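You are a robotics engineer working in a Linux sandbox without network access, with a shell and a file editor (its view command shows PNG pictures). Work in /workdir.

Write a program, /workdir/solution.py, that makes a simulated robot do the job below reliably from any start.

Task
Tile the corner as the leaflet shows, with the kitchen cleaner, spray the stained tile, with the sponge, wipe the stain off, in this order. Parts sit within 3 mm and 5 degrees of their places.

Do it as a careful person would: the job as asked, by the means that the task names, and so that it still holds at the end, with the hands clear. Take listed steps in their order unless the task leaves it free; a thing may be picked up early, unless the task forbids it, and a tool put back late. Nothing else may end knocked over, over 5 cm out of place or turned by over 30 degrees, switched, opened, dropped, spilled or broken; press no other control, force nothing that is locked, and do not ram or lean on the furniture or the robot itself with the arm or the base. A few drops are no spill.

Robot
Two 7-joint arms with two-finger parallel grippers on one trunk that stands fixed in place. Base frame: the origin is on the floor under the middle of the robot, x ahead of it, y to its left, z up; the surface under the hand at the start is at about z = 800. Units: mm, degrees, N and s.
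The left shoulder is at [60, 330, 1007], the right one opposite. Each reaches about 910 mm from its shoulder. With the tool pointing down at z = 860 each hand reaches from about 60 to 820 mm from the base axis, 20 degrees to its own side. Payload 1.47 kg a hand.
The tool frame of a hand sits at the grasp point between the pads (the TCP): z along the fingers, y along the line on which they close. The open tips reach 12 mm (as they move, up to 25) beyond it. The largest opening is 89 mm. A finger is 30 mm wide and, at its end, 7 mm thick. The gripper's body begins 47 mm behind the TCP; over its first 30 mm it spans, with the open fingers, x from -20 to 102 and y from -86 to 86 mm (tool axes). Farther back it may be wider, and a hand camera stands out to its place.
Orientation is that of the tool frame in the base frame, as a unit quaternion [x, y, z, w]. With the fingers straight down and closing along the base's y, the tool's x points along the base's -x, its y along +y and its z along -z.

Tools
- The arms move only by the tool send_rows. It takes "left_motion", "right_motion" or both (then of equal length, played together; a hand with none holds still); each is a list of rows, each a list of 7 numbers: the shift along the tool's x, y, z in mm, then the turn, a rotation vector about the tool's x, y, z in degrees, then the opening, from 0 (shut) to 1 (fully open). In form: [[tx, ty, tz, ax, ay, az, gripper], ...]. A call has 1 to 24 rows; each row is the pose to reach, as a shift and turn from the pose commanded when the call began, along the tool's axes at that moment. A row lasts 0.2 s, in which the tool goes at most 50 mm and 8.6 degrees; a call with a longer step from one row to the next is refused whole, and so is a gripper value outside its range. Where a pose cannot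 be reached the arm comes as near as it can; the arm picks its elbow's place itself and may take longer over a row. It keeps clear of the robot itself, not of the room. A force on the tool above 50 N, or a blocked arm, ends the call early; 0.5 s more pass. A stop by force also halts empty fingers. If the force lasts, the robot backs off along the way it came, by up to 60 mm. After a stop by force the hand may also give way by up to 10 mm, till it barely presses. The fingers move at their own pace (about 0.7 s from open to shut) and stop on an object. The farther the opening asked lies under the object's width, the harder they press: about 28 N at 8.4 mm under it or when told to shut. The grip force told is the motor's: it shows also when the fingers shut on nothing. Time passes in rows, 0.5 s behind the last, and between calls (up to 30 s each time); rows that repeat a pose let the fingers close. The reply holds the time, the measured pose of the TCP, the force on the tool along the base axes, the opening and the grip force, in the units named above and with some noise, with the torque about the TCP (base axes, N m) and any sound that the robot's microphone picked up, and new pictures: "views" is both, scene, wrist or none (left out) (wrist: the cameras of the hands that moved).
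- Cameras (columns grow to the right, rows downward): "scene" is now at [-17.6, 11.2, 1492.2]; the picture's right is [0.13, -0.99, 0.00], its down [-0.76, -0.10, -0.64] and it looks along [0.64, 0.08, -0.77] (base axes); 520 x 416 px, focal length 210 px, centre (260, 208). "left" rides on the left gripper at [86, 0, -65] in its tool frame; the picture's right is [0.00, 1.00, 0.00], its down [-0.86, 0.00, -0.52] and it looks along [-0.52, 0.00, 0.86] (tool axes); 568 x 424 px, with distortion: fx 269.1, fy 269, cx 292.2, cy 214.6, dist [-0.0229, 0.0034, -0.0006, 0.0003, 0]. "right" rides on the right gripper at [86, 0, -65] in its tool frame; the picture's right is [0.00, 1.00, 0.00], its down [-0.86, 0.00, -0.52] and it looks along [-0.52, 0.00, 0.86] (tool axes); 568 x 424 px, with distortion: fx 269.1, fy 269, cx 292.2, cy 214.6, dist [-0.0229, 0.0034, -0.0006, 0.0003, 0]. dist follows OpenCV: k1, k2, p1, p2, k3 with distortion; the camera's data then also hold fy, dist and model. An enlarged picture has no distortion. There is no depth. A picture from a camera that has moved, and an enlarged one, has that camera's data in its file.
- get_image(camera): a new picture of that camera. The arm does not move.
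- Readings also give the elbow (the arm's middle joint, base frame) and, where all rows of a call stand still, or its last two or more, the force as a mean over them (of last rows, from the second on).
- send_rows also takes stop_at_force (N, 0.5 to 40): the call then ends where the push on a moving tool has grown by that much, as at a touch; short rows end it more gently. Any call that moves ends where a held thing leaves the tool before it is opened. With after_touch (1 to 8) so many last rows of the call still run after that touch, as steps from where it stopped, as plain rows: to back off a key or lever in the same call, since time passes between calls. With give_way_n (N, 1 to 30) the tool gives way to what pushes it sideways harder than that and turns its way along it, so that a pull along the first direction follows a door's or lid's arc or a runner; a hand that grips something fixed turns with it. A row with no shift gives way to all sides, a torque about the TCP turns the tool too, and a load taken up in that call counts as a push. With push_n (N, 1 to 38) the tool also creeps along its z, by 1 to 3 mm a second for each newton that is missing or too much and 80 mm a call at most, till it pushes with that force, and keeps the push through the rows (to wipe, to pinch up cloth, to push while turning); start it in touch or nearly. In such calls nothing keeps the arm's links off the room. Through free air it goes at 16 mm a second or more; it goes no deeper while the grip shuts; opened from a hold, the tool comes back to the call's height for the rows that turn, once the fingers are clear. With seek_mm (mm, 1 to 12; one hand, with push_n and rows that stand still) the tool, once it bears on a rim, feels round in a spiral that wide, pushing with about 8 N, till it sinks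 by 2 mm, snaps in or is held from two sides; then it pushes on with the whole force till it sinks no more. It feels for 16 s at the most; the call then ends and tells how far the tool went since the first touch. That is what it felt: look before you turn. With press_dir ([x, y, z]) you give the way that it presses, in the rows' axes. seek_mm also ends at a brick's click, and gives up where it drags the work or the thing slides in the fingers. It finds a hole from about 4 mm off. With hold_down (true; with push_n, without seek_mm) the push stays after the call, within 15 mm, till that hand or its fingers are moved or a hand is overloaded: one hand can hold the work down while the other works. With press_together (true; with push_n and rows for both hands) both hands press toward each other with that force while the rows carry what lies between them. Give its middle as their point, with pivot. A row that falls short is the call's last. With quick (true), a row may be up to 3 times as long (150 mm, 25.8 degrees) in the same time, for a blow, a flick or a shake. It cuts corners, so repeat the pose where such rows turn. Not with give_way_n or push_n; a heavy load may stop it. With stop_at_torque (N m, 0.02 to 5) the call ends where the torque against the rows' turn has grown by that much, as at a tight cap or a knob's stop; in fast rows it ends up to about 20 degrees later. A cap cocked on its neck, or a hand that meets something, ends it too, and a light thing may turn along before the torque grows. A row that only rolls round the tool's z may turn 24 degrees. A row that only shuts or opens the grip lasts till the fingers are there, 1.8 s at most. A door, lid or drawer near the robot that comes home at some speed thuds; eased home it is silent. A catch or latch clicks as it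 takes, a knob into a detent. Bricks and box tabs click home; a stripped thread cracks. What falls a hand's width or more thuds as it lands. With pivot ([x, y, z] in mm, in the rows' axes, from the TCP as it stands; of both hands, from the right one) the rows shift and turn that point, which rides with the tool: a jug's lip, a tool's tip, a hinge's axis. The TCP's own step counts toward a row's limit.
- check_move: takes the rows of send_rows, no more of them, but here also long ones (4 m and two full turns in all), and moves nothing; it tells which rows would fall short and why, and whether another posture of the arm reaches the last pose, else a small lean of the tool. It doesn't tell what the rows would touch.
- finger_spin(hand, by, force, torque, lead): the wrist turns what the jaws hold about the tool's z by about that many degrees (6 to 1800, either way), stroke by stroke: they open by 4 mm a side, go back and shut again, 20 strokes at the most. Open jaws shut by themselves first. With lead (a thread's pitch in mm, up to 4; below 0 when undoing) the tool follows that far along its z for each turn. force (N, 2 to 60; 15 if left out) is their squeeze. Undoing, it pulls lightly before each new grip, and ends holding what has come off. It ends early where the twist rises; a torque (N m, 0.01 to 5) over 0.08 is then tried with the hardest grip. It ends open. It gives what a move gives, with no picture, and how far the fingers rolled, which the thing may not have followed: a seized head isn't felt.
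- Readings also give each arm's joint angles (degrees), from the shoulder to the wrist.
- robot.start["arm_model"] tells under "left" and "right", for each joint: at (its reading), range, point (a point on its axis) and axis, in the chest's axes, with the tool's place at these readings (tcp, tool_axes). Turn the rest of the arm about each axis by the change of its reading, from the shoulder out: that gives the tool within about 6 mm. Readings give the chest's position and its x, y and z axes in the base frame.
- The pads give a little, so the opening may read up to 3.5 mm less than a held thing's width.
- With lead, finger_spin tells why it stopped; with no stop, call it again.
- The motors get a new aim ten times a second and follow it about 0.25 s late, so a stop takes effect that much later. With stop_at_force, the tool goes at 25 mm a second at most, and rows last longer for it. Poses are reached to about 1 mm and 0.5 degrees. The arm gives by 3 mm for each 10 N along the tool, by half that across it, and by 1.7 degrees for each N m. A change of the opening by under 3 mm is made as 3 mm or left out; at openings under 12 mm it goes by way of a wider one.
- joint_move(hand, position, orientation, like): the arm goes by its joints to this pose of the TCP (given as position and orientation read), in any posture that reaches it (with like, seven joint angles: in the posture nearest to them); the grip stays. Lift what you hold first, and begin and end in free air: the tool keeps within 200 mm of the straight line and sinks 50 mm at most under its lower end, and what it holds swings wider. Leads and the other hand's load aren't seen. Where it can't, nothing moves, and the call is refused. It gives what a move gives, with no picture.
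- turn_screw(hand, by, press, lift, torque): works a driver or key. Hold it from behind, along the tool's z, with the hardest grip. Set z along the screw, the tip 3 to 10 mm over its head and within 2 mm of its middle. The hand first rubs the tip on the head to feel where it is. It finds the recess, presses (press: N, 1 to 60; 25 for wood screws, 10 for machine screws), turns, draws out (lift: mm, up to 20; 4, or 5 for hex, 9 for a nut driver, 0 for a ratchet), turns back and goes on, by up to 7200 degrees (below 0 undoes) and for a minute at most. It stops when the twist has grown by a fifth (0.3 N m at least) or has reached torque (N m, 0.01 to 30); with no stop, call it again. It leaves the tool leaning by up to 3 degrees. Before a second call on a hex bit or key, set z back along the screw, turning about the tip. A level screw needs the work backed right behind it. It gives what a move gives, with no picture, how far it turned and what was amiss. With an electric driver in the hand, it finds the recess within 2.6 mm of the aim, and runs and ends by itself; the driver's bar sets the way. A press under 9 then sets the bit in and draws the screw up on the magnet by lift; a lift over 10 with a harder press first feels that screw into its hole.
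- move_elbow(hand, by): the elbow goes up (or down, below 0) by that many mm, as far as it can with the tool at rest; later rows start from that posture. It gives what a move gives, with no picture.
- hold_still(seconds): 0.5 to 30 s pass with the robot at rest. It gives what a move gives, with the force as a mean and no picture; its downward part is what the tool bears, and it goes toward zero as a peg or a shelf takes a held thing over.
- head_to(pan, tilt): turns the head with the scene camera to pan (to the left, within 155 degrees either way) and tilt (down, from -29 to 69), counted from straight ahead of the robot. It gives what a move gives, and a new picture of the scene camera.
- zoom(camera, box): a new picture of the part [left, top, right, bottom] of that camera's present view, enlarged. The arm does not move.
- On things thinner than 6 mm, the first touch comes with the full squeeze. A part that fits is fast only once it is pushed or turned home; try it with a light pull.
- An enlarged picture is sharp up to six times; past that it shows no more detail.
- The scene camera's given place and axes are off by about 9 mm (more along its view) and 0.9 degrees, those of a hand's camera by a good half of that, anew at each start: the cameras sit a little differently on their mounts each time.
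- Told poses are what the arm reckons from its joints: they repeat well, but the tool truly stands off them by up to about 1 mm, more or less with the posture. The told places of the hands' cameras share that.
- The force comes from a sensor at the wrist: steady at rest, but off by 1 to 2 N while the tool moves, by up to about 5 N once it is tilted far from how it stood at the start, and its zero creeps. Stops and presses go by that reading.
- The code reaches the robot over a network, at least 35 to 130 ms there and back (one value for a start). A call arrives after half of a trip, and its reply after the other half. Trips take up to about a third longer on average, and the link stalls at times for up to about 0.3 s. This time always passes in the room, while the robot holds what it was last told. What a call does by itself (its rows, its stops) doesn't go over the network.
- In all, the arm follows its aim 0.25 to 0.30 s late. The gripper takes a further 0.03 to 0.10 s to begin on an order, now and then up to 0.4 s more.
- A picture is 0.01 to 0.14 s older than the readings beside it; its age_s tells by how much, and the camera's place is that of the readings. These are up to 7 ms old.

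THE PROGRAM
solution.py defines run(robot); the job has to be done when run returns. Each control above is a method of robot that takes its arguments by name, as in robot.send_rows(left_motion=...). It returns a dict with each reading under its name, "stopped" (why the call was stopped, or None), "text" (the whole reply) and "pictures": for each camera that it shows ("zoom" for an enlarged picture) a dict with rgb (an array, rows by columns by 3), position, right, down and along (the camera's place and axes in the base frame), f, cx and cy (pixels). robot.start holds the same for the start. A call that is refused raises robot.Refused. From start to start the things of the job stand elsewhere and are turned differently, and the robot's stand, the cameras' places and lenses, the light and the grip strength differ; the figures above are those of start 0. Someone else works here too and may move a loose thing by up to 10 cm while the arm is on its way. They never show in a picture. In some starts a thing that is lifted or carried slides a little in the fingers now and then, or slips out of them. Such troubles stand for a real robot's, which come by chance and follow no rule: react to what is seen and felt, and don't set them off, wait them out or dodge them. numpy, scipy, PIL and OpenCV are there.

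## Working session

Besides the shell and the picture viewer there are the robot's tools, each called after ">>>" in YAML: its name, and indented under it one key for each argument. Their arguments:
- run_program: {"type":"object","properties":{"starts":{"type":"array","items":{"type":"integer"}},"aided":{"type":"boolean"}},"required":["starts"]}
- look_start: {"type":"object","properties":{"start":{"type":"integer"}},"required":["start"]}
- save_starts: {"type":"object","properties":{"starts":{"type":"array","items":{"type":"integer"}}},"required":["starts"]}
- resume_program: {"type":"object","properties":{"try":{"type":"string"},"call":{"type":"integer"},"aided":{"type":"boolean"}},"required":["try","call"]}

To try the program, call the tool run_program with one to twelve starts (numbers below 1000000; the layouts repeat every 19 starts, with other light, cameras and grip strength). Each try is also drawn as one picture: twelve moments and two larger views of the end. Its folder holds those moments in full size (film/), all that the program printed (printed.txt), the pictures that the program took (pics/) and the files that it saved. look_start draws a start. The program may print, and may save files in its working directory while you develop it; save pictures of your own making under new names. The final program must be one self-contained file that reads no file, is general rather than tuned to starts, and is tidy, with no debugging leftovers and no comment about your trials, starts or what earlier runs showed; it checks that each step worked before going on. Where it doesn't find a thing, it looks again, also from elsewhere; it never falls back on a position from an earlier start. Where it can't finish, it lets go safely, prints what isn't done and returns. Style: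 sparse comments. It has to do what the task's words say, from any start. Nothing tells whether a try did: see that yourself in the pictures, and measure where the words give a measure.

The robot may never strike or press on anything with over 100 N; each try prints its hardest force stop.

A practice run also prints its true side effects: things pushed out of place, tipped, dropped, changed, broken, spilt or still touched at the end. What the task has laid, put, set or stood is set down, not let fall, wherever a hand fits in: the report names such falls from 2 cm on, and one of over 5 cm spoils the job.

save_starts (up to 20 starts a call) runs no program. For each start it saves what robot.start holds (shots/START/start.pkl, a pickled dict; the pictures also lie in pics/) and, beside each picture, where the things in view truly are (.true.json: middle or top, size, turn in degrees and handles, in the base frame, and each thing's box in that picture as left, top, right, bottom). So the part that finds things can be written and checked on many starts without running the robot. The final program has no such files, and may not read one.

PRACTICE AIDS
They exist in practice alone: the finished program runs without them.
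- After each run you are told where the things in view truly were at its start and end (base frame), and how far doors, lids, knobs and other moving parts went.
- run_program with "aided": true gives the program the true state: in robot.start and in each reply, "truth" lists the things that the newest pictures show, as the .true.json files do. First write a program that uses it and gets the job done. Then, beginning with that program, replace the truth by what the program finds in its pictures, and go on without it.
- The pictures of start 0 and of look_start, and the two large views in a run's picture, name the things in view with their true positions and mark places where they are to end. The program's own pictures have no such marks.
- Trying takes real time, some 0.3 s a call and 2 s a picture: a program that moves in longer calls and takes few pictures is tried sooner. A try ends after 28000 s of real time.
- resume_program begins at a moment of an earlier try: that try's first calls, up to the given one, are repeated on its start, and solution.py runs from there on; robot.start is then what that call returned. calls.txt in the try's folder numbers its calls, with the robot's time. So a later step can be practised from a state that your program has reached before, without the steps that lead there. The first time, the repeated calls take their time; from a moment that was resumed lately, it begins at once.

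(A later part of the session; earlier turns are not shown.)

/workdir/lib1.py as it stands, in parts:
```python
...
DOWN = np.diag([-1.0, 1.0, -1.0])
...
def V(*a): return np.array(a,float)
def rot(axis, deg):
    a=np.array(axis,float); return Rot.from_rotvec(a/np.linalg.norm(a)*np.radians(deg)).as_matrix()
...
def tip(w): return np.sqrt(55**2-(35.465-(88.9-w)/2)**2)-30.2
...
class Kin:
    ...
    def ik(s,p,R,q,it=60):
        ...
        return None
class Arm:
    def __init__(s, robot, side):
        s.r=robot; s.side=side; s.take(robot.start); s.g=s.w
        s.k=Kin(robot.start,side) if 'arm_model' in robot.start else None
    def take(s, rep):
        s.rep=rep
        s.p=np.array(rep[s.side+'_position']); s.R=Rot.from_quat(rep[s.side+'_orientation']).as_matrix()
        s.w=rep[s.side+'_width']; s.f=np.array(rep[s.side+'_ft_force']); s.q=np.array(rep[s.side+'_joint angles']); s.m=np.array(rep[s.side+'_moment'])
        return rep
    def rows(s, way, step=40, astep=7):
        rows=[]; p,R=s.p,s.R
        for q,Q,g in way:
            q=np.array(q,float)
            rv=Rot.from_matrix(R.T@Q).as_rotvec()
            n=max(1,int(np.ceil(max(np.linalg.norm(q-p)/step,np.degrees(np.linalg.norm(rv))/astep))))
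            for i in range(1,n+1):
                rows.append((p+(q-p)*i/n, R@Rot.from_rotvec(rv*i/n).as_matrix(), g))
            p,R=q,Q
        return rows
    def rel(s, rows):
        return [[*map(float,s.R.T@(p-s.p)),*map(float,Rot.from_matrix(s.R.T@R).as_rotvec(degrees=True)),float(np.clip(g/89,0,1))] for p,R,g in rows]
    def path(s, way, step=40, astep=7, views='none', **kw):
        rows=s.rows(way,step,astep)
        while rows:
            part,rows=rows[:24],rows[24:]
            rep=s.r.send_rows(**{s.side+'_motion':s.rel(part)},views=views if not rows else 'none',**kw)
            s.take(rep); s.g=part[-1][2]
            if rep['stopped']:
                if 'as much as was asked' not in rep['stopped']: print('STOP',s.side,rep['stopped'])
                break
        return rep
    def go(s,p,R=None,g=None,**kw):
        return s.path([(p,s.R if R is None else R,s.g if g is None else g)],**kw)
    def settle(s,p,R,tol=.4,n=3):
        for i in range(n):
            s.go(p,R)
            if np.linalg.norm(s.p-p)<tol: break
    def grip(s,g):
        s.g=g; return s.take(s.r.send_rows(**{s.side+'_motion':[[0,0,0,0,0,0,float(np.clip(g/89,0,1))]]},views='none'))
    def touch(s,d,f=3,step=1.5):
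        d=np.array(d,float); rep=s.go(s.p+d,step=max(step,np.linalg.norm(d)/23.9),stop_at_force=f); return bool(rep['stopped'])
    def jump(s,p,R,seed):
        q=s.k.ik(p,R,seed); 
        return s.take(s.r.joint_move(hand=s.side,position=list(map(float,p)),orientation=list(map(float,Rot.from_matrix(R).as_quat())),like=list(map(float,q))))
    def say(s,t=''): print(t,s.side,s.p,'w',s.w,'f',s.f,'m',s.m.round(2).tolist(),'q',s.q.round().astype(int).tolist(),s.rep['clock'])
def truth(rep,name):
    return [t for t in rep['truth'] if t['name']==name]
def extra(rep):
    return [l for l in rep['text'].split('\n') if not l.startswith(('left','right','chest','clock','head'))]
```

```bash
cd /workdir; cat runs/013_start11/printed.txt
```

```text
arrive [ -6.7  -13.7   19.6   -0.11  -0.11   0.  ]
wait [ -6.4  -13.4   19.7    0.    -0.23   0.  ]
wait [ -6.4  -13.4   19.7    0.    -0.23   0.  ]
wait [ -6.4  -13.4   19.7    0.    -0.23   0.  ]
x 0.3 [ -6.4  -13.4   19.7    0.    -0.23   0.  ]
x 0.6 [ -6.4  -13.4   19.7    0.    -0.23   0.  ]
x 0.9 [ -5.9  -13.2   19.5    0.    -0.23   0.  ]
x 1.2 [ -5.6  -13.1   19.5    0.    -0.23   0.  ]
x 1.5 [ -4.9  -14.1   19.7    0.    -0.23   0.  ]
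x 1.8 [ -4.9  -14.    19.7    0.    -0.23   0.  ]
x 2.1 [ -4.2  -13.4   19.8    0.    -0.23   0.  ]
x 1.8 [ -4.8  -13.7   19.7    0.    -0.23   0.  ]
x 1.5 [ -4.8  -13.7   19.7    0.    -0.23   0.  ]
x 1.2 [ -4.8  -13.7   19.7    0.    -0.23   0.  ]
x 0.9 [ -4.8  -13.7   19.7    0.    -0.23   0.  ]
x 0.6 [ -6.4  -13.5   19.6    0.    -0.23   0.  ]
x 0.3 [ -6.3  -13.5   19.6    0.    -0.23   0.  ]
x 0.0 [ -6.3  -13.5   19.6    0.    -0.23   0.  ]
x -0.3 [ -6.3  -13.5   19.6    0.    -0.23   0.  ]
x -0.6 [ -7.2  -14.1   19.6    0.    -0.23   0.  ]
y 0.3 [ -7.8  -13.3   19.7    0.    -0.23   0.  ]
y 0.6 [ -7.8  -13.1   19.9    0.    -0.23   0.  ]
y 0.9 [ -7.4  -12.9   20.    -0.11  -0.34   0.  ]
y 1.2 [ -7.7  -12.3   20.     0.    -0.34   0.  ]
y 1.5 [ -6.8  -12.1   19.8    0.    -0.34   0.  ]
y 1.8 [ -7.1  -12.1   19.7    0.    -0.34   0.  ]
y 1.5 [ -7.   -12.    19.7    0.    -0.34   0.  ]
y 1.2 [ -7.   -12.    19.7    0.    -0.34   0.  ]
y 0.9 [ -7.4  -13.5   19.9    0.    -0.34   0.  ]
y 0.6 [ -7.3  -13.4   19.8    0.    -0.34   0.  ]
y 0.3 [ -7.3  -13.4   19.9    0.    -0.34   0.  ]
y 0.0 [ -7.3  -13.4   19.9    0.    -0.34   0.  ]
y -0.3 [ -6.8  -14.3   19.8    0.    -0.34   0.  ]
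y -0.6 [ -6.8  -14.2   19.8    0.    -0.34   0.  ]
move [ -6.95 -13.99  19.95   0.    -0.34   0.  ] hold [ -6.95 -14.19  20.05] dither [ -6.65 -13.99  20.25  -0.11  -0.34  -0.11]
move [ -3.17 -16.05  17.21   0.    -0.34  -0.11] hold [ -3.17 -16.05  16.91] dither [ -3.37 -16.25  17.11  -0.11  -0.23  -0.11]
move [ -8.81 -27.73  14.93  -0.11  -0.23  -0.11] hold [ -8.81 -27.73  14.93] dither [ -9.11 -27.03  14.93  -0.11  -0.23   0.  ]
move [-30.06 -42.22  38.8   -0.11  -0.23   0.  ] hold [-30.06 -42.32  38.9 ] dither [-29.86 -42.32  38.9   -0.11  -0.23   0.  ]
move [-29.63 -42.5   38.71   0.    -0.23   0.  ] hold [-29.73 -42.7   38.81] dither [-29.53 -42.9   38.51  -0.11  -0.34   0.  ]
move [-29.91 -42.16  39.14  -0.23  -0.34   0.  ] hold [-30.21 -42.56  38.84] dither [-29.01 -42.56  38.94   0.    -0.11   0.23]
move [-29.4  -42.69  38.92   0.    -0.11   0.11] hold [-29.5  -42.59  39.12] dither [-29.2  -42.49  38.42  -0.11   0.11   0.23]
move [-29.41 -42.12  38.96   0.    -0.11   0.23] hold [-29.31 -42.12  38.46] dither [-29.41 -42.72  39.06   0.    -0.11   0.11]
move [-29.88 -42.71  38.9    0.    -0.11   0.23] hold [-29.88 -42.81  38.9 ] dither [-29.98 -42.41  38.9   -0.23   0.11  -0.11]
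move [-37.52 -45.49  35.68  -0.11  -0.23  -0.11] hold [-37.72 -45.69  36.38] dither [-37.72 -45.39  36.48   0.    -0.23   0.11]
```

```bash
cd /workdir; cat > ex.py <<'EOF'
def run(robot):
    np.set_printoptions(precision=2,suppress=True,linewidth=160)
    R=Arm(robot,'right'); L=Arm(robot,'left')
    P=V(400,-60,900); rep=R.go(P,DOWN,40); print(extra(rep)); print(R.p,R.q, rep['right_elbow'])
    L.go([330,330,1150],DOWN)
    R.go(P); R.go(P)
    def raw(rows,**kw):
        R.take(robot.send_rows(right_motion=[[*map(float,r),0.45] for r in rows],views='none',**kw))
    def e(P,Q=DOWN): return np.r_[R.p-P, Rot.from_matrix(R.R@Q.T).as_rotvec(degrees=True)]
    print('arrive',e(P))
    rng=np.random.default_rng(0)
    c=P.copy()
    for k in range(12):
        d=rng.uniform(-15,15,3); c=c+d; t=DOWN.T@d
        raw([np.r_[t,0,0,0]]); a=e(c)
        raw([[0,0,-6,0,0,0],[0,0,0,0,0,0]]); a2=e(c)
        raw([[0,0,-6,0,0,0]]+[[0,0,-z,0,0,0] for z in (4,3,2,1,0)]); a3=e(c)
        print('move',a,'hop',a2[:3],'slow',a3[:3])
    pic=robot.get_image(camera='right')['pictures']['right']; print({k:repr(v) for k,v in pic.items() if k!='rgb'})
    print(R.rep['text'])
EOF
cat lib1.py ex.py > solution.py
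```

```text
(no output)
```

>>> run_program:
  starts: [11]
  aided: true

```text
start 11: the program ran to its end; ended at 52 s after 41 calls; force stops 0; side effects: none; picture: runs/014_start11/film.png
truly, at the start (base frame, mm): white floor tile middle [285.0, 285.0, 824.0], turned 0.0 degrees; white floor tile middle [258.0, 155.0, 824.0], turned -90.0 degrees; white floor tile middle [258.0, -139.0, 824.0], turned -90.0 degrees; white floor tile middle [258.0, -286.0, 824.0], turned -90.0 degrees; grey floor tile middle [432.0, 265.0, 824.0], turned 0.0 degrees; grey floor tile middle [432.0, 335.0, 824.0], turned 0.0 degrees; grey floor tile middle [258.0, 8.0, 824.0], turned -90.0 degrees; skirting tile middle [479.0, -286.0, 863.0], turned -90.0 degrees; stained tile middle [335.0, -286.0, 863.0], turned -90.0 degrees; skirting tile middle [383.0, -286.0, 863.0], turned -90.0 degrees; skirting tile middle [431.0, -286.0, 863.0], turned -90.0 degrees; kitchen cleaner middle [821.0, -425.0, 935.0], turned -46.0 degrees; sponge middle [630.0, -310.0, 816.0]; corner panel middle [406.0, 10.0, 873.0], turned -90.0 degrees; tiling board middle [355.0, -10.0, 816.0], turned -90.0 degrees; blue nozzle middle [728.0, 23.0, 1068.0], turned to 0.0 degrees (shut 0.0, open 90.0)
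truly, at the end (base frame, mm): white floor tile middle [285.0, 285.0, 824.0], turned 0.0 degrees; white floor tile middle [258.0, 155.0, 824.0], turned -90.0 degrees; white floor tile middle [258.0, -139.0, 824.0], turned -90.0 degrees; white floor tile middle [258.0, -286.0, 824.0], turned -90.0 degrees; grey floor tile middle [432.0, 265.0, 824.0], turned 0.0 degrees; grey floor tile middle [432.0, 335.0, 824.0], turned 0.0 degrees; grey floor tile middle [258.0, 8.0, 824.0], turned -90.0 degrees; skirting tile middle [479.0, -286.0, 863.0], turned -90.0 degrees; stained tile middle [335.0, -286.0, 863.0], turned -90.0 degrees; skirting tile middle [383.0, -286.0, 863.0], turned -90.0 degrees; skirting tile middle [431.0, -286.0, 863.0], turned -90.0 degrees; kitchen cleaner middle [821.0, -425.0, 935.0], turned -46.0 degrees; sponge middle [630.0, -310.0, 816.0]; corner panel middle [406.0, 10.0, 873.0], turned -90.0 degrees; tiling board middle [355.0, -10.0, 816.0], turned -90.0 degrees; blue-topped spray bottle middle [721.0, -31.0, 911.0], turned -97.0 degrees
truly, parts that move: blue nozzle turns from 0 (shut) to 90 (open) degrees: 0 at the start, 0 to 0 on the way, 0 at the end
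[]
[393.3 -73.7 919.6] [  71.1   -7.2  -32.7  131.8   -5.    54.4 -138.5] [89.0, -332.0, 1303.0]
arrive [-0.2   0.    0.3   0.   -0.23  0.  ]
move [ 0.49  0.21  0.27  0.   -0.23  0.  ] hop [ 0.49 -0.29 -0.43] slow [0.39 0.21 0.17]
move [ 0.1  -0.39 -0.01  0.   -0.34  0.  ] hop [ 0.3  -0.29  0.19] slow [ 0.6  -0.09 -0.01]
move [-0.2   0.22  0.18  0.   -0.23  0.  ] hop [-0.    0.12  0.18] slow [ 0.1   0.32 -0.22]
move [ 0.94  0.05  0.1   0.   -0.23  0.  ] hop [ 0.64  0.25 -0.4 ] slow [ 0.44  0.05 -0.  ]
move [ 0.52  0.14  0.21  0.   -0.23  0.  ] hop [ 0.22 -0.06  0.31] slow [ 0.32  0.04 -0.29]
move [-0.05  0.04  0.26  0.   -0.23  0.  ] hop [ 0.15  0.34 -0.54] slow [ 0.15  0.34 -0.14]
move [-0.44  0.06 -0.39 -0.11 -0.23  0.  ] hop [-0.44  0.16 -0.19] slow [-0.14  0.36 -0.39]
move [ 0.23  0.25 -0.2   0.   -0.34  0.  ] hop [ 0.13  0.25 -0.4 ] slow [ 0.13  0.25 -0.1 ]
move [ 0.07 -0.26  0.18  0.11 -0.23  0.  ] hop [-0.13 -0.36 -0.22] slow [ 0.27 -0.06 -0.82]
move [ 0.35  0.07 -0.53  0.   -0.11  0.  ] hop [ 0.45 -0.33 -0.33] slow [ 0.15 -0.13 -0.43]
move [ 0.39 -0.3  -0.78  0.   -0.11  0.  ] hop [ 0.49 -0.2  -0.18] slow [ 0.19  0.6  -0.78]
move [ 0.45 -0.26  0.01  0.   -0.23  0.  ] hop [ 0.35 -0.16  0.01] slow [ 0.05  0.04 -0.59]
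{'position': 'array([333.4, -42. , 950.6])', 'right': 'array([ 0.,  1., -0.])', 'down': 'array([ 0.85, -0.  ,  0.52])', 'along': 'array([ 0.52, -0.  , -0.85])', 'f': '269.1', 'cx': '292.2', 'cy': '214.6', 'fy': '269.0', 'dist': 'array([-0.02,  0.  , -0.  ,  0.  ,  0.  ])', 'model': "'radial'", 'age_s': '0.046'}
clock: 51.3
left_position: [329.8, 330.3, 1149.8]
left_orientation: [-0.001, 1.0, 0.0, -0.001]
left_ft_force: [0.1, -0.1, -0.2]
left_moment: [0.01, 0.01, 0.0]
left_width: 89.0
left_finger_force: 0.1
left_joint angles: [33.9, -40.6, -19.2, 118.6, -12.5, 100.3, -163.1]
left_elbow: [-57.9, 429.9, 1262.0]
right_position: [419.8, -41.9, 885.6]
right_orientation: [0.0, 1.0, 0.0, 0.002]
right_ft_force: [-0.2, 0.2, -0.2]
right_moment: [-0.03, -0.03, -0.01]
right_width: 39.7
right_finger_force: 0.0
right_joint angles: [65.6, 4.6, -27.2, 126.3, 2.6, 49.5, -143.3]
right_elbow: [111.1, -276.0, 1295.0]
right joints allow a turn about the tool's z of: [320.0, -30.0]
chest position: [0.1, 0.0, 1006.9]
chest axes: [[1.0, 0.0, 0.0], [0.0, 1.0, 0.0], [0.0, 0.0, 1.0]]
```

```bash
cd /workdir; cat runs/014_start11/printed.txt; cat runs/014_start11/pics/0*_right.json | tail -1
```

```text
[]
[393.3 -73.7 919.6] [  71.1   -7.2  -32.7  131.8   -5.    54.4 -138.5] [89.0, -332.0, 1303.0]
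arrive [-0.2   0.    0.3   0.   -0.23  0.  ]
move [ 0.49  0.21  0.27  0.   -0.23  0.  ] hop [ 0.49 -0.29 -0.43] slow [0.39 0.21 0.17]
move [ 0.1  -0.39 -0.01  0.   -0.34  0.  ] hop [ 0.3  -0.29  0.19] slow [ 0.6  -0.09 -0.01]
move [-0.2   0.22  0.18  0.   -0.23  0.  ] hop [-0.    0.12  0.18] slow [ 0.1   0.32 -0.22]
move [ 0.94  0.05  0.1   0.   -0.23  0.  ] hop [ 0.64  0.25 -0.4 ] slow [ 0.44  0.05 -0.  ]
move [ 0.52  0.14  0.21  0.   -0.23  0.  ] hop [ 0.22 -0.06  0.31] slow [ 0.32  0.04 -0.29]
move [-0.05  0.04  0.26  0.   -0.23  0.  ] hop [ 0.15  0.34 -0.54] slow [ 0.15  0.34 -0.14]
move [-0.44  0.06 -0.39 -0.11 -0.23  0.  ] hop [-0.44  0.16 -0.19] slow [-0.14  0.36 -0.39]
move [ 0.23  0.25 -0.2   0.   -0.34  0.  ] hop [ 0.13  0.25 -0.4 ] slow [ 0.13  0.25 -0.1 ]
move [ 0.07 -0.26  0.18  0.11 -0.23  0.  ] hop [-0.13 -0.36 -0.22] slow [ 0.27 -0.06 -0.82]
move [ 0.35  0.07 -0.53  0.   -0.11  0.  ] hop [ 0.45 -0.33 -0.33] slow [ 0.15 -0.13 -0.43]
move [ 0.39 -0.3  -0.78  0.   -0.11  0.  ] hop [ 0.49 -0.2  -0.18] slow [ 0.19  0.6  -0.78]
move [ 0.45 -0.26  0.01  0.   -0.23  0.  ] hop [ 0.35 -0.16  0.01] slow [ 0.05  0.04 -0.59]
{'position': 'array([333.4, -42. , 950.6])', 'right': 'array([ 0.,  1., -0.])', 'down': 'array([ 0.85, -0.  ,  0.52])', 'along': 'array([ 0.52, -0.  , -0.85])', 'f': '269.1', 'cx': '292.2', 'cy': '214.6', 'fy': '269.0', 'dist': 'array([-0.02,  0.  , -0.  ,  0.  ,  0.  ])', 'model': "'radial'", 'age_s': '0.046'}
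clock: 51.3
left_position: [329.8, 330.3, 1149.8]
left_orientation: [-0.001, 1.0, 0.0, -0.001]
left_ft_force: [0.1, -0.1, -0.2]
left_moment: [0.01, 0.01, 0.0]
left_width: 89.0
left_finger_force: 0.1
left_joint angles: [33.9, -40.6, -19.2, 118.6, -12.5, 100.3, -163.1]
left_elbow: [-57.9, 429.9, 1262.0]
right_position: [419.8, -41.9, 885.6]
right_orientation: [0.0, 1.0, 0.0, 0.002]
right_ft_force: [-0.2, 0.2, -0.2]
right_moment: [-0.03, -0.03, -0.01]
right_width: 39.7
right_finger_force: 0.0
right_joint angles: [65.6, 4.6, -27.2, 126.3, 2.6, 49.5, -143.3]
right_elbow: [111.1, -276.0, 1295.0]
right joints allow a turn about the tool's z of: [320.0, -30.0]
chest position: [0.1, 0.0, 1006.9]
chest axes: [[1.0, 0.0, 0.0], [0.0, 1.0, 0.0], [0.0, 0.0, 1.0]]
{"position": [228.3, -234.6, 1214.7], "right": [0.0024, 1.0, -0.004], "down": [0.8547, -0.0, 0.5192], "along": [0.5192, -0.0046, -0.8547], "f": 269.1, "cx": 292.2, "cy": 214.6, "fy": 269.0, "dist": [-0.0229, 0.0034, -0.0006, 0.0003, 0], "model": "radial", "age_s": 0.035}{"position": [333.4, -42.0, 950.6], "right": [0.0007, 1.0, -0.0006], "down": [0.8536, -0.0002, 0.521], "along": [0.521, -0.0009, -0.8536], "f": 269.1, "cx": 292.2, "cy": 214.6, "fy": 269.0, "dist": [-0.0229, 0.0034, -0.0006, 0.0003, 0], "model": "radial", "age_s": 0.046}
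```

```bash
cd /workdir; python - <<'EOF'
s=open('lib1.py').read()
a=s.index('class Arm:'); b=s.index('def truth(')
new='''class Arm:
    def __init__(s, robot, side):
        s.r=robot; s.side=side; s.take(robot.start); s.g=s.w; s.sync()
        s.k=Kin(robot.start,side) if 'arm_model' in robot.start else None
    def sync(s): s.ap,s.aR=s.p.copy(),s.R.copy()
    def take(s, rep):
        s.rep=rep
        s.p=np.array(rep[s.side+'_position']); s.R=Rot.from_quat(rep[s.side+'_orientation']).as_matrix()
        s.w=rep[s.side+'_width']; s.f=np.array(rep[s.side+'_ft_force']); s.q=np.array(rep[s.side+'_joint angles']); s.m=np.array(rep[s.side+'_moment'])
        return rep
    def rows(s, way, step=40, astep=7):
        rows=[]; p,R=s.ap,s.aR
        for q,Q,g in way:
            q=np.array(q,float)
            rv=Rot.from_matrix(R.T@Q).as_rotvec()
            n=max(1,int(np.ceil(max(np.linalg.norm(q-p)/step,np.degrees(np.linalg.norm(rv))/astep))))
            for i in range(1,n+1):
                rows.append((p+(q-p)*i/n, R@Rot.from_rotvec(rv*i/n).as_matrix(), g))
            p,R=q,Q
        return rows
    def rel(s, rows):
        return [[*map(float,s.aR.T@(p-s.ap)),*map(float,Rot.from_matrix(s.aR.T@R).as_rotvec(degrees=True)),float(np.clip(g/89,0,1))] for p,R,g in rows]
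    def path(s, way, step=40, astep=7, views='none', **kw):
        rows=s.rows(way,step,astep)
        while rows:
            part,rows=rows[:24],rows[24:]
            rep=s.r.send_rows(**{s.side+'_motion':s.rel(part)},views=views if not rows else 'none',**kw)
            s.take(rep); s.ap,s.aR,s.g=part[-1]
            off=np.linalg.norm(s.p-s.ap), np.degrees(Rot.from_matrix(s.R.T@s.aR).magnitude())
            if rep['stopped'] or 'push_n' in kw: s.sync()
            elif off[0]>4 or off[1]>2: print('SHORT',s.side,s.p,s.ap,np.round(off,1)); s.sync()
            if rep['stopped']:
                if 'as much as was asked' not in rep['stopped']: print('STOP',s.side,rep['stopped'])
                break
        return rep
    def go(s,p,R=None,g=None,**kw):
        return s.path([(p,s.aR if R is None else R,s.g if g is None else g)],**kw)
    def settle(s,p,R,tol=.45,n=3,**kw):
        s.go(p,R,**kw)
        for i in range(n):
            if np.linalg.norm(s.p-p)<tol: break
            s.ap=s.ap+.6*(s.p-s.ap); s.aR=s.aR@Rot.from_rotvec(.6*Rot.from_matrix(s.aR.T@s.R).as_rotvec()).as_matrix()
            s.path([(p-R[:,2]*2,R,s.g),(p,R,s.g)])
    def grip(s,g):
        s.g=g; return s.take(s.r.send_rows(**{s.side+'_motion':[[0,0,0,0,0,0,float(np.clip(g/89,0,1))]]},views='none'))
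    def touch(s,d,f=3,step=1.5):
        d=np.array(d,float); rep=s.go(s.ap+d,step=max(step,np.linalg.norm(d)/23.9),stop_at_force=f); return bool(rep['stopped'])
    def jump(s,p,R,seed):
        q=s.k.ik(p,R,seed)
        s.take(s.r.joint_move(hand=s.side,position=list(map(float,p)),orientation=list(map(float,Rot.from_matrix(R).as_quat())),like=list(map(float,q)))); s.sync()
    def say(s,t=''): print(t,s.side,s.p,'w',s.w,'f',s.f,'m',s.m.round(2).tolist(),'q',s.q.round().astype(int).tolist(),s.rep['clock'])
def tr(robot,cam,name,near,tag=''):
    rep=robot.get_image(camera=cam)
    ts=truth(rep,name)
    if ts:
        t=min(ts,key=lambda t:np.linalg.norm(np.array(t['centre'])-near)); print('   TRUTH',tag,t['centre'],t.get('yaw'),t.get('tilt'),t.get('foot_top_z'))
'''
open('lib2.py','w').write(s[:a]+new+s[b:])
EOF
cat > ex.py <<'EOF'
def pick(A,c,e):
    Q=rot(Z,-90)@DOWN; p=V(c[0],c[1],916-e+tip(9))
    A.go([*A.p[:2],1020]); A.go([*p[:2],1020],Q,25); A.settle(p,Q,step=25)
    A.grip(0); A.say('grip'); h=V(0,0,A.p[2]-811)
    A.go(A.ap+Z*30,step=10); A.go([*p[:2],1090],step=20); A.say('lift')
    return h
def stand(A,h,c,n,u,th,name,lean=6,psi=3,deep=8):
    Q0=rot(Z,th)@DOWN
    def pose(K,psi):
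        M=rot(np.cross(Z,n),lean)@rot(np.cross(Z,u),psi)
        b=K-M@(u*56.5-n*4.5)
        return b-M@Q0@h, M@Q0
    K=c+u*57
    p,Q=pose(K-u*1.5+n*6+Z*20,psi)
    A.go([*(p+n*10)[:2],1090],Q0,step=20,astep=5); A.go(p+n*10+Z*40,Q,step=20,astep=2); A.go(p,Q,step=15); A.say('hover'); A.r.get_image(camera=A.side)
    A.go(*pose(K-u*1.5+n*3+Z*6,psi),step=5)
    print(A.touch(-n*6,2,.6), (A.p-pose(K-u*1.5+Z*6,psi)[0])@n)
    K=K+n*((A.p-pose(K-u*1.5+Z*6,psi)[0])@n+.2)
    rep=A.go(*pose(K-u*1.5-Z*3,psi),step=1,stop_at_force=4); A.say('in %s'%bool(rep['stopped']))
    rep=A.go(*pose(K+u*.8-Z*3,psi),step=1); A.say('side')
    rep=A.go(*pose(K+u*.3-Z*3,0),step=1,astep=.6,stop_at_force=4); A.say('level %s'%bool(rep['stopped']))
    rep=A.go(*pose(K+n*.3-Z*deep,0),step=1,stop_at_force=3); A.say('deep %s'%bool(rep['stopped']))
    tr(A.r,A.side,name,c)
    A.grip(14); A.say('open'); tr(A.r,A.side,name,c)
    A.go(A.ap+Z*40,step=10); tr(A.r,A.side,name,c)
def run(robot):
    R=Arm(robot,'right'); L=Arm(robot,'left')
    L.go([250,450,1150],DOWN)
    x0,y0=400.2,15.7
    h=pick(R,(335,-286),12); stand(R,h,V(x0+69.2,y0,840),-X,Y,-90,'stained tile')
    h=pick(R,(383,-286),12); stand(R,h,V(x0+69.2,y0+116,840),-X,Y,-90,'skirting tile',deep=6)
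    h=pick(R,(431,-286),9); stand(R,h,V(x0+69.2,y0-116,840),-X,-Y,-90,'skirting tile',lean=5,deep=9)
    h=pick(R,(479,-286),12); stand(R,h,V(x0,y0-185,840),Y,-X,-180,'skirting tile')
EOF
cat lib2.py ex.py > solution.py
```

```text
(no output)
```

>>> run_program:
  starts: [10,11]
  aided: true

```text
start 10: the program ran to its end; ended at 132 s after 94 calls; force stops 0; side effects: none; picture: runs/015_start10/film.png
truly, at the start (base frame, mm): white floor tile middle [285.0, 285.0, 824.0], turned 0.0 degrees; white floor tile middle [258.0, 155.0, 824.0], turned -90.0 degrees; white floor tile middle [258.0, -139.0, 824.0], turned -90.0 degrees; white floor tile middle [258.0, -286.0, 824.0], turned -90.0 degrees; grey floor tile middle [432.0, 265.0, 824.0], turned 0.0 degrees; grey floor tile middle [432.0, 335.0, 824.0], turned 0.0 degrees; grey floor tile middle [258.0, 8.0, 824.0], turned -90.0 degrees; skirting tile middle [479.0, -286.0, 863.0], turned -90.0 degrees; stained tile middle [335.0, -286.0, 863.0], turned -90.0 degrees; skirting tile middle [383.0, -286.0, 863.0], turned -90.0 degrees; skirting tile middle [431.0, -286.0, 863.0], turned -90.0 degrees; kitchen cleaner middle [841.0, -432.0, 935.0], turned 151.0 degrees; sponge middle [655.0, -316.0, 816.0]; corner panel middle [406.0, 10.0, 873.0], turned -90.0 degrees; tiling board middle [355.0, -10.0, 816.0], turned -90.0 degrees; blue nozzle middle [728.0, 23.0, 1068.0], turned to 0.0 degrees (shut 0.0, open 90.0)
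truly, at the end (base frame, mm): white floor tile middle [285.0, 285.0, 824.0], turned 0.0 degrees; white floor tile middle [258.0, 155.0, 824.0], turned -90.0 degrees; white floor tile middle [258.0, -139.0, 824.0], turned -90.0 degrees; white floor tile middle [258.0, -286.0, 824.0], turned -90.0 degrees; grey floor tile middle [432.0, 265.0, 824.0], turned 0.0 degrees; grey floor tile middle [432.0, 335.0, 824.0], turned 0.0 degrees; grey floor tile middle [258.0, 8.0, 824.0], turned -90.0 degrees; skirting tile middle [400.0, -165.0, 873.0], turned 180.0 degrees; stained tile middle [465.0, 16.0, 873.0], turned -90.0 degrees; skirting tile middle [465.0, 132.0, 873.0], turned -90.0 degrees; skirting tile middle [465.0, -101.0, 873.0], turned -90.0 degrees; kitchen cleaner middle [841.0, -432.0, 935.0], turned 151.0 degrees; sponge middle [655.0, -316.0, 816.0]; corner panel middle [406.0, 10.0, 873.0], turned -90.0 degrees; tiling board middle [355.0, -10.0, 816.0], turned -90.0 degrees; spray head middle [721.0, -28.0, 945.0], turned -97.0 degrees
truly, parts that move: blue nozzle turns from 0 (shut) to 90 (open) degrees: 0 at the start, 0 to 0 on the way, 0 at the end; blue trigger turns from 0 (shut) to 30 (open) degrees: -0 at the start, -0 to -0 on the way, -0 at the end
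3 f [-1.9  0.4  2.2] m [0.02, 0.0, 0.02] q [54, 24, -4, 88, -3, 64, -38] 67.2
   TRUTH  [465.0, 132.0, 873.0] -90.0 0 [821.0, 926.0]
   TRUTH  [465.0, 132.0, 873.0] -90.0 0 [821.0, 926.0]
grip right [ 430.9 -285.9  931.2] w 9.1 f [0.2 0.  0.1] m [0.03, 0.05, -0.04] q [35, -18, -27, 140, -10, 57, -76] 77.8
lift right [ 431.3 -286.2 1089.5] w 8.7 f [ 0.4  0.  -2.6] m [0.0, 0.05, 0.01] q [35, -22, -22, 117, -8, 84, -76] 81.0
hover right [ 448.5 -106.3  982.6] w 8.7 f [-0.1 -0.4 -2.4] m [0.03, 0.01, 0.02] q [40, -9, -10, 126, -2, 58, -59] 86.2
True -1.0023571822732151
in False right [ 454.6 -106.3  958.8] w 9.1 f [-0.6  0.1 -2.9] m [0.06, 0.18, -0.03] q [40, -7, -10, 127, -1, 53, -60] 92.7
side right [ 455.  -107.9  959.2] w 9.1 f [-0.8  0.2 -2.7] m [0.07, 0.15, -0.02] q [40, -7, -10, 127, -1, 53, -60] 93.9
level False right [ 455.2 -101.3  956.5] w 9.1 f [-2.  -1.1 -1.7] m [0.0, 0.1, 0.0] q [40, -5, -9, 125, -4, 55, -56] 96.1
deep True right [ 455.2 -100.4  953.8] w 8.7 f [ 0.1  0.5 -2.6] m [0.09, 0.06, 0.0] q [40, -5, -9, 126, -4, 54, -56] 98.0
   TRUTH  [461.0, -101.0, 886.0] -90.0 4 [833.0, 939.0]
open right [ 455.  -100.2  954.2] w 13.7 f [-1.5  0.6  0.5] m [0.02, 0.06, 0.01] q [40, -5, -9, 126, -4, 55, -56] 99.0
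   TRUTH  [465.0, -101.0, 873.0] -90.0 0 [821.0, 926.0]
   TRUTH  [465.0, -101.0, 873.0] -90.0 0 [821.0, 926.0]
grip right [ 479.1 -285.5  928.5] w 9.1 f [0.1 0.1 0.3] m [0.02, 0.01, 0.06] q [28, -7, -22, 131, -3, 56, -81] 108.5
lift right [ 478.2 -284.8 1089.9] w 8.7 f [ 0.3  0.  -2.5] m [0.0, 0.03, 0.0] q [28, -12, -19, 109, -4, 83, -80] 111.7
hover right [ 395.2 -146.3  978.5] w 8.7 f [-0.1 -0.2 -2.4] m [0.05, -0.01, 0.01] q [27, -17, 5, 132, -6, 65, 34] 118.4
False -2.249699514547814
in False right [ 395.  -153.7  955.7] w 9.1 f [ 0.2  0.2 -2.5] m [0.07, 0.04, -0.01] q [26, -16, 5, 136, -6, 61, 34] 124.8
side right [ 393.1 -153.5  956. ] w 8.7 f [ 1.  -0.3 -2.8] m [0.05, -0.13, 0.01] q [26, -17, 5, 136, -6, 61, 34] 125.9
level False right [ 399.7 -153.9  953.1] w 8.7 f [ 0.   0.1 -2.6] m [0.08, 0.0, 0.02] q [26, -14, 4, 133, -5, 64, 32] 128.1
deep True right [ 399.8 -153.8  951.8] w 8.7 f [-0.3  0.  -2.3] m [0.05, -0.01, 0.01] q [26, -13, 4, 133, -5, 63, 32] 129.7
   TRUTH  [400.0, -160.0, 883.0] 180.0 5 [830.0, 935.0]
open right [ 400.1 -153.4  952.3] w 13.3 f [0.8 1.7 0.7] m [0.04, 0.01, 0.0] q [26, -13, 4, 133, -5, 63, 32] 130.7
   TRUTH  [400.0, -165.0, 873.0] 180.0 0 [821.0, 926.0]
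   TRUTH  [400.0, -165.0, 873.0] 180.0 0 [821.0, 926.0]

start 11: the program ran to its end; ended at 140 s after 95 calls; force stops 0; side effects: none; picture: runs/015_start11/film.png
truly, at the start (base frame, mm): white floor tile middle [285.0, 285.0, 824.0], turned 0.0 degrees; white floor tile middle [258.0, 155.0, 824.0], turned -90.0 degrees; white floor tile middle [258.0, -139.0, 824.0], turned -90.0 degrees; white floor tile middle [258.0, -286.0, 824.0], turned -90.0 degrees; grey floor tile middle [432.0, 265.0, 824.0], turned 0.0 degrees; grey floor tile middle [432.0, 335.0, 824.0], turned 0.0 degrees; grey floor tile middle [258.0, 8.0, 824.0], turned -90.0 degrees; skirting tile middle [479.0, -286.0, 863.0], turned -90.0 degrees; stained tile middle [335.0, -286.0, 863.0], turned -90.0 degrees; skirting tile middle [383.0, -286.0, 863.0], turned -90.0 degrees; skirting tile middle [431.0, -286.0, 863.0], turned -90.0 degrees; kitchen cleaner middle [821.0, -425.0, 935.0], turned -46.0 degrees; sponge middle [630.0, -310.0, 816.0]; corner panel middle [406.0, 10.0, 873.0], turned -90.0 degrees; tiling board middle [355.0, -10.0, 816.0], turned -90.0 degrees; blue nozzle middle [728.0, 23.0, 1068.0], turned to 0.0 degrees (shut 0.0, open 90.0)
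truly, at the end (base frame, mm): white floor tile middle [285.0, 285.0, 824.0], turned 0.0 degrees; white floor tile middle [258.0, 155.0, 824.0], turned -90.0 degrees; white floor tile middle [258.0, -139.0, 824.0], turned -90.0 degrees; white floor tile middle [258.0, -286.0, 824.0], turned -90.0 degrees; grey floor tile middle [432.0, 265.0, 824.0], turned 0.0 degrees; grey floor tile middle [432.0, 335.0, 824.0], turned 0.0 degrees; grey floor tile middle [258.0, 8.0, 824.0], turned -90.0 degrees; skirting tile middle [400.0, -165.0, 873.0], turned 180.0 degrees; stained tile middle [465.0, 16.0, 873.0], turned -90.0 degrees; skirting tile middle [465.0, 132.0, 873.0], turned -90.0 degrees; skirting tile middle [465.0, -100.0, 873.0], turned -90.0 degrees; kitchen cleaner middle [821.0, -425.0, 935.0], turned -46.0 degrees; sponge middle [630.0, -310.0, 816.0]; corner panel middle [406.0, 10.0, 873.0], turned -90.0 degrees; tiling board middle [355.0, -10.0, 816.0], turned -90.0 degrees; spray head middle [721.0, -28.0, 945.0], turned -97.0 degrees
truly, parts that move: blue nozzle turns from 0 (shut) to 90 (open) degrees: 0 at the start, 0 to 0 on the way, 0 at the end; blue trigger turns from 0 (shut) to 30 (open) degrees: -0 at the start, -0 to -0 on the way, -0 at the end; kitchen cleaner trigger turns from 0 (shut) to 20 (open) degrees: -0 at the start, -0 to -0 on the way, -0 at the end
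[-0.09, 0.03, 0.0] q [48, 24, 4, 88, -7, 64, -36] 73.6
   TRUTH  [465.0, 132.0, 873.0] -90.0 0 [821.0, 926.0]
   TRUTH  [465.0, 132.0, 873.0] -90.0 0 [821.0, 926.0]
grip right [ 431.1 -286.2  932. ] w 9.0 f [-0.1  0.2 -0.2] m [-0.03, -0.01, -0.01] q [27, -17, -19, 140, -6, 57, -78] 82.9
lift right [ 431.  -285.6 1090.1] w 9.0 f [ 0.2  0.5 -2.8] m [-0.07, 0.03, -0.01] q [27, -21, -16, 117, -6, 84, -78] 86.2
hover right [ 448.5 -105.8  983.3] w 9.0 f [ 0.4  0.5 -3.2] m [-0.08, 0.05, -0.02] q [33, -9, -3, 125, 0, 58, -60] 91.5
False -2.1719862213382726
in False right [ 456.1 -106.1  960.1] w 9.3 f [ 0.   0.4 -3.1] m [-0.07, 0.01, 0.0] q [33, -6, -3, 126, 0, 54, -60] 98.2
side right [ 455.8 -107.4  960.4] w 9.3 f [ 0.6  0.7 -3.1] m [-0.12, 0.07, 0.0] q [33, -6, -3, 127, 0, 54, -61] 99.5
level False right [ 456.6 -100.5  958.5] w 9.3 f [-0.7  0.  -1.4] m [-0.14, 0.1, 0.0] q [33, -5, -2, 125, -3, 56, -57] 101.7
deep True right [ 456.6 -100.5  958.6] w 9.3 f [ 0.8  0.8 -2.7] m [-0.08, 0.04, 0.0] q [33, -5, -2, 125, -3, 56, -57] 103.1
   TRUTH  [461.0, -101.0, 890.0] -90.0 4 [838.0, 943.0]
open right [ 456.4 -101.1  959.1] w 13.4 f [0.1 0.1 1.2] m [-0.09, 0.04, -0.01] q [33, -5, -2, 125, -3, 56, -57] 104.3
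   TRUTH  [465.0, -100.0, 873.0] -90.0 0 [821.0, 926.0]
   TRUTH  [465.0, -100.0, 873.0] -90.0 0 [821.0, 926.0]
grip right [ 479.8 -285.9  929.4] w 9.0 f [0.  0.3 0.1] m [-0.07, -0.03, 0.01] q [22, -7, -16, 131, -2, 56, -82] 114.5
lift right [ 479.7 -285.9 1089.9] w 9.0 f [ 0.4  0.5 -3.1] m [-0.06, 0.06, 0.0] q [22, -11, -14, 108, -3, 83, -82] 117.8
hover right [ 395.6 -146.2  981. ] w 9.0 f [ 0.   0.7 -2.7] m [-0.1, 0.01, 0.0] q [20, -17, 11, 132, -4, 65, 32] 124.8
False -2.743646204125241
in False right [ 395.6 -154.5  957.2] w 9.0 f [ 0.   1.1 -2.5] m [-0.09, 0.0, -0.02] q [20, -17, 10, 136, -4, 61, 32] 131.5
side right [ 393.1 -154.8  957.4] w 9.0 f [ 0.2  1.1 -2.9] m [-0.07, 0.04, -0.02] q [20, -17, 10, 136, -4, 61, 32] 132.7
level False right [ 400.  -155.1  954.6] w 9.3 f [ 0.2  2.5 -3.1] m [0.08, -0.04, 0.01] q [20, -14, 10, 133, -3, 64, 30] 134.9
deep True right [ 400.6 -154.5  950.9] w 9.0 f [ 0.3  1.4 -2.4] m [-0.11, -0.05, -0.02] q [20, -13, 10, 133, -4, 63, 31] 137.1
   TRUTH  [399.0, -160.0, 885.0] 180.0 5 [832.0, 938.0]
open right [ 401.  -154.1  951.6] w 13.1 f [0.6 2.3 1.1] m [-0.06, -0.05, 0.01] q [20, -13, 10, 133, -3, 63, 30] 138.3
   TRUTH  [400.0, -165.0, 873.0] 180.0 0 [821.0, 926.0]
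   TRUTH  [400.0, -165.0, 873.0] 180.0 0 [821.0, 926.0]
```

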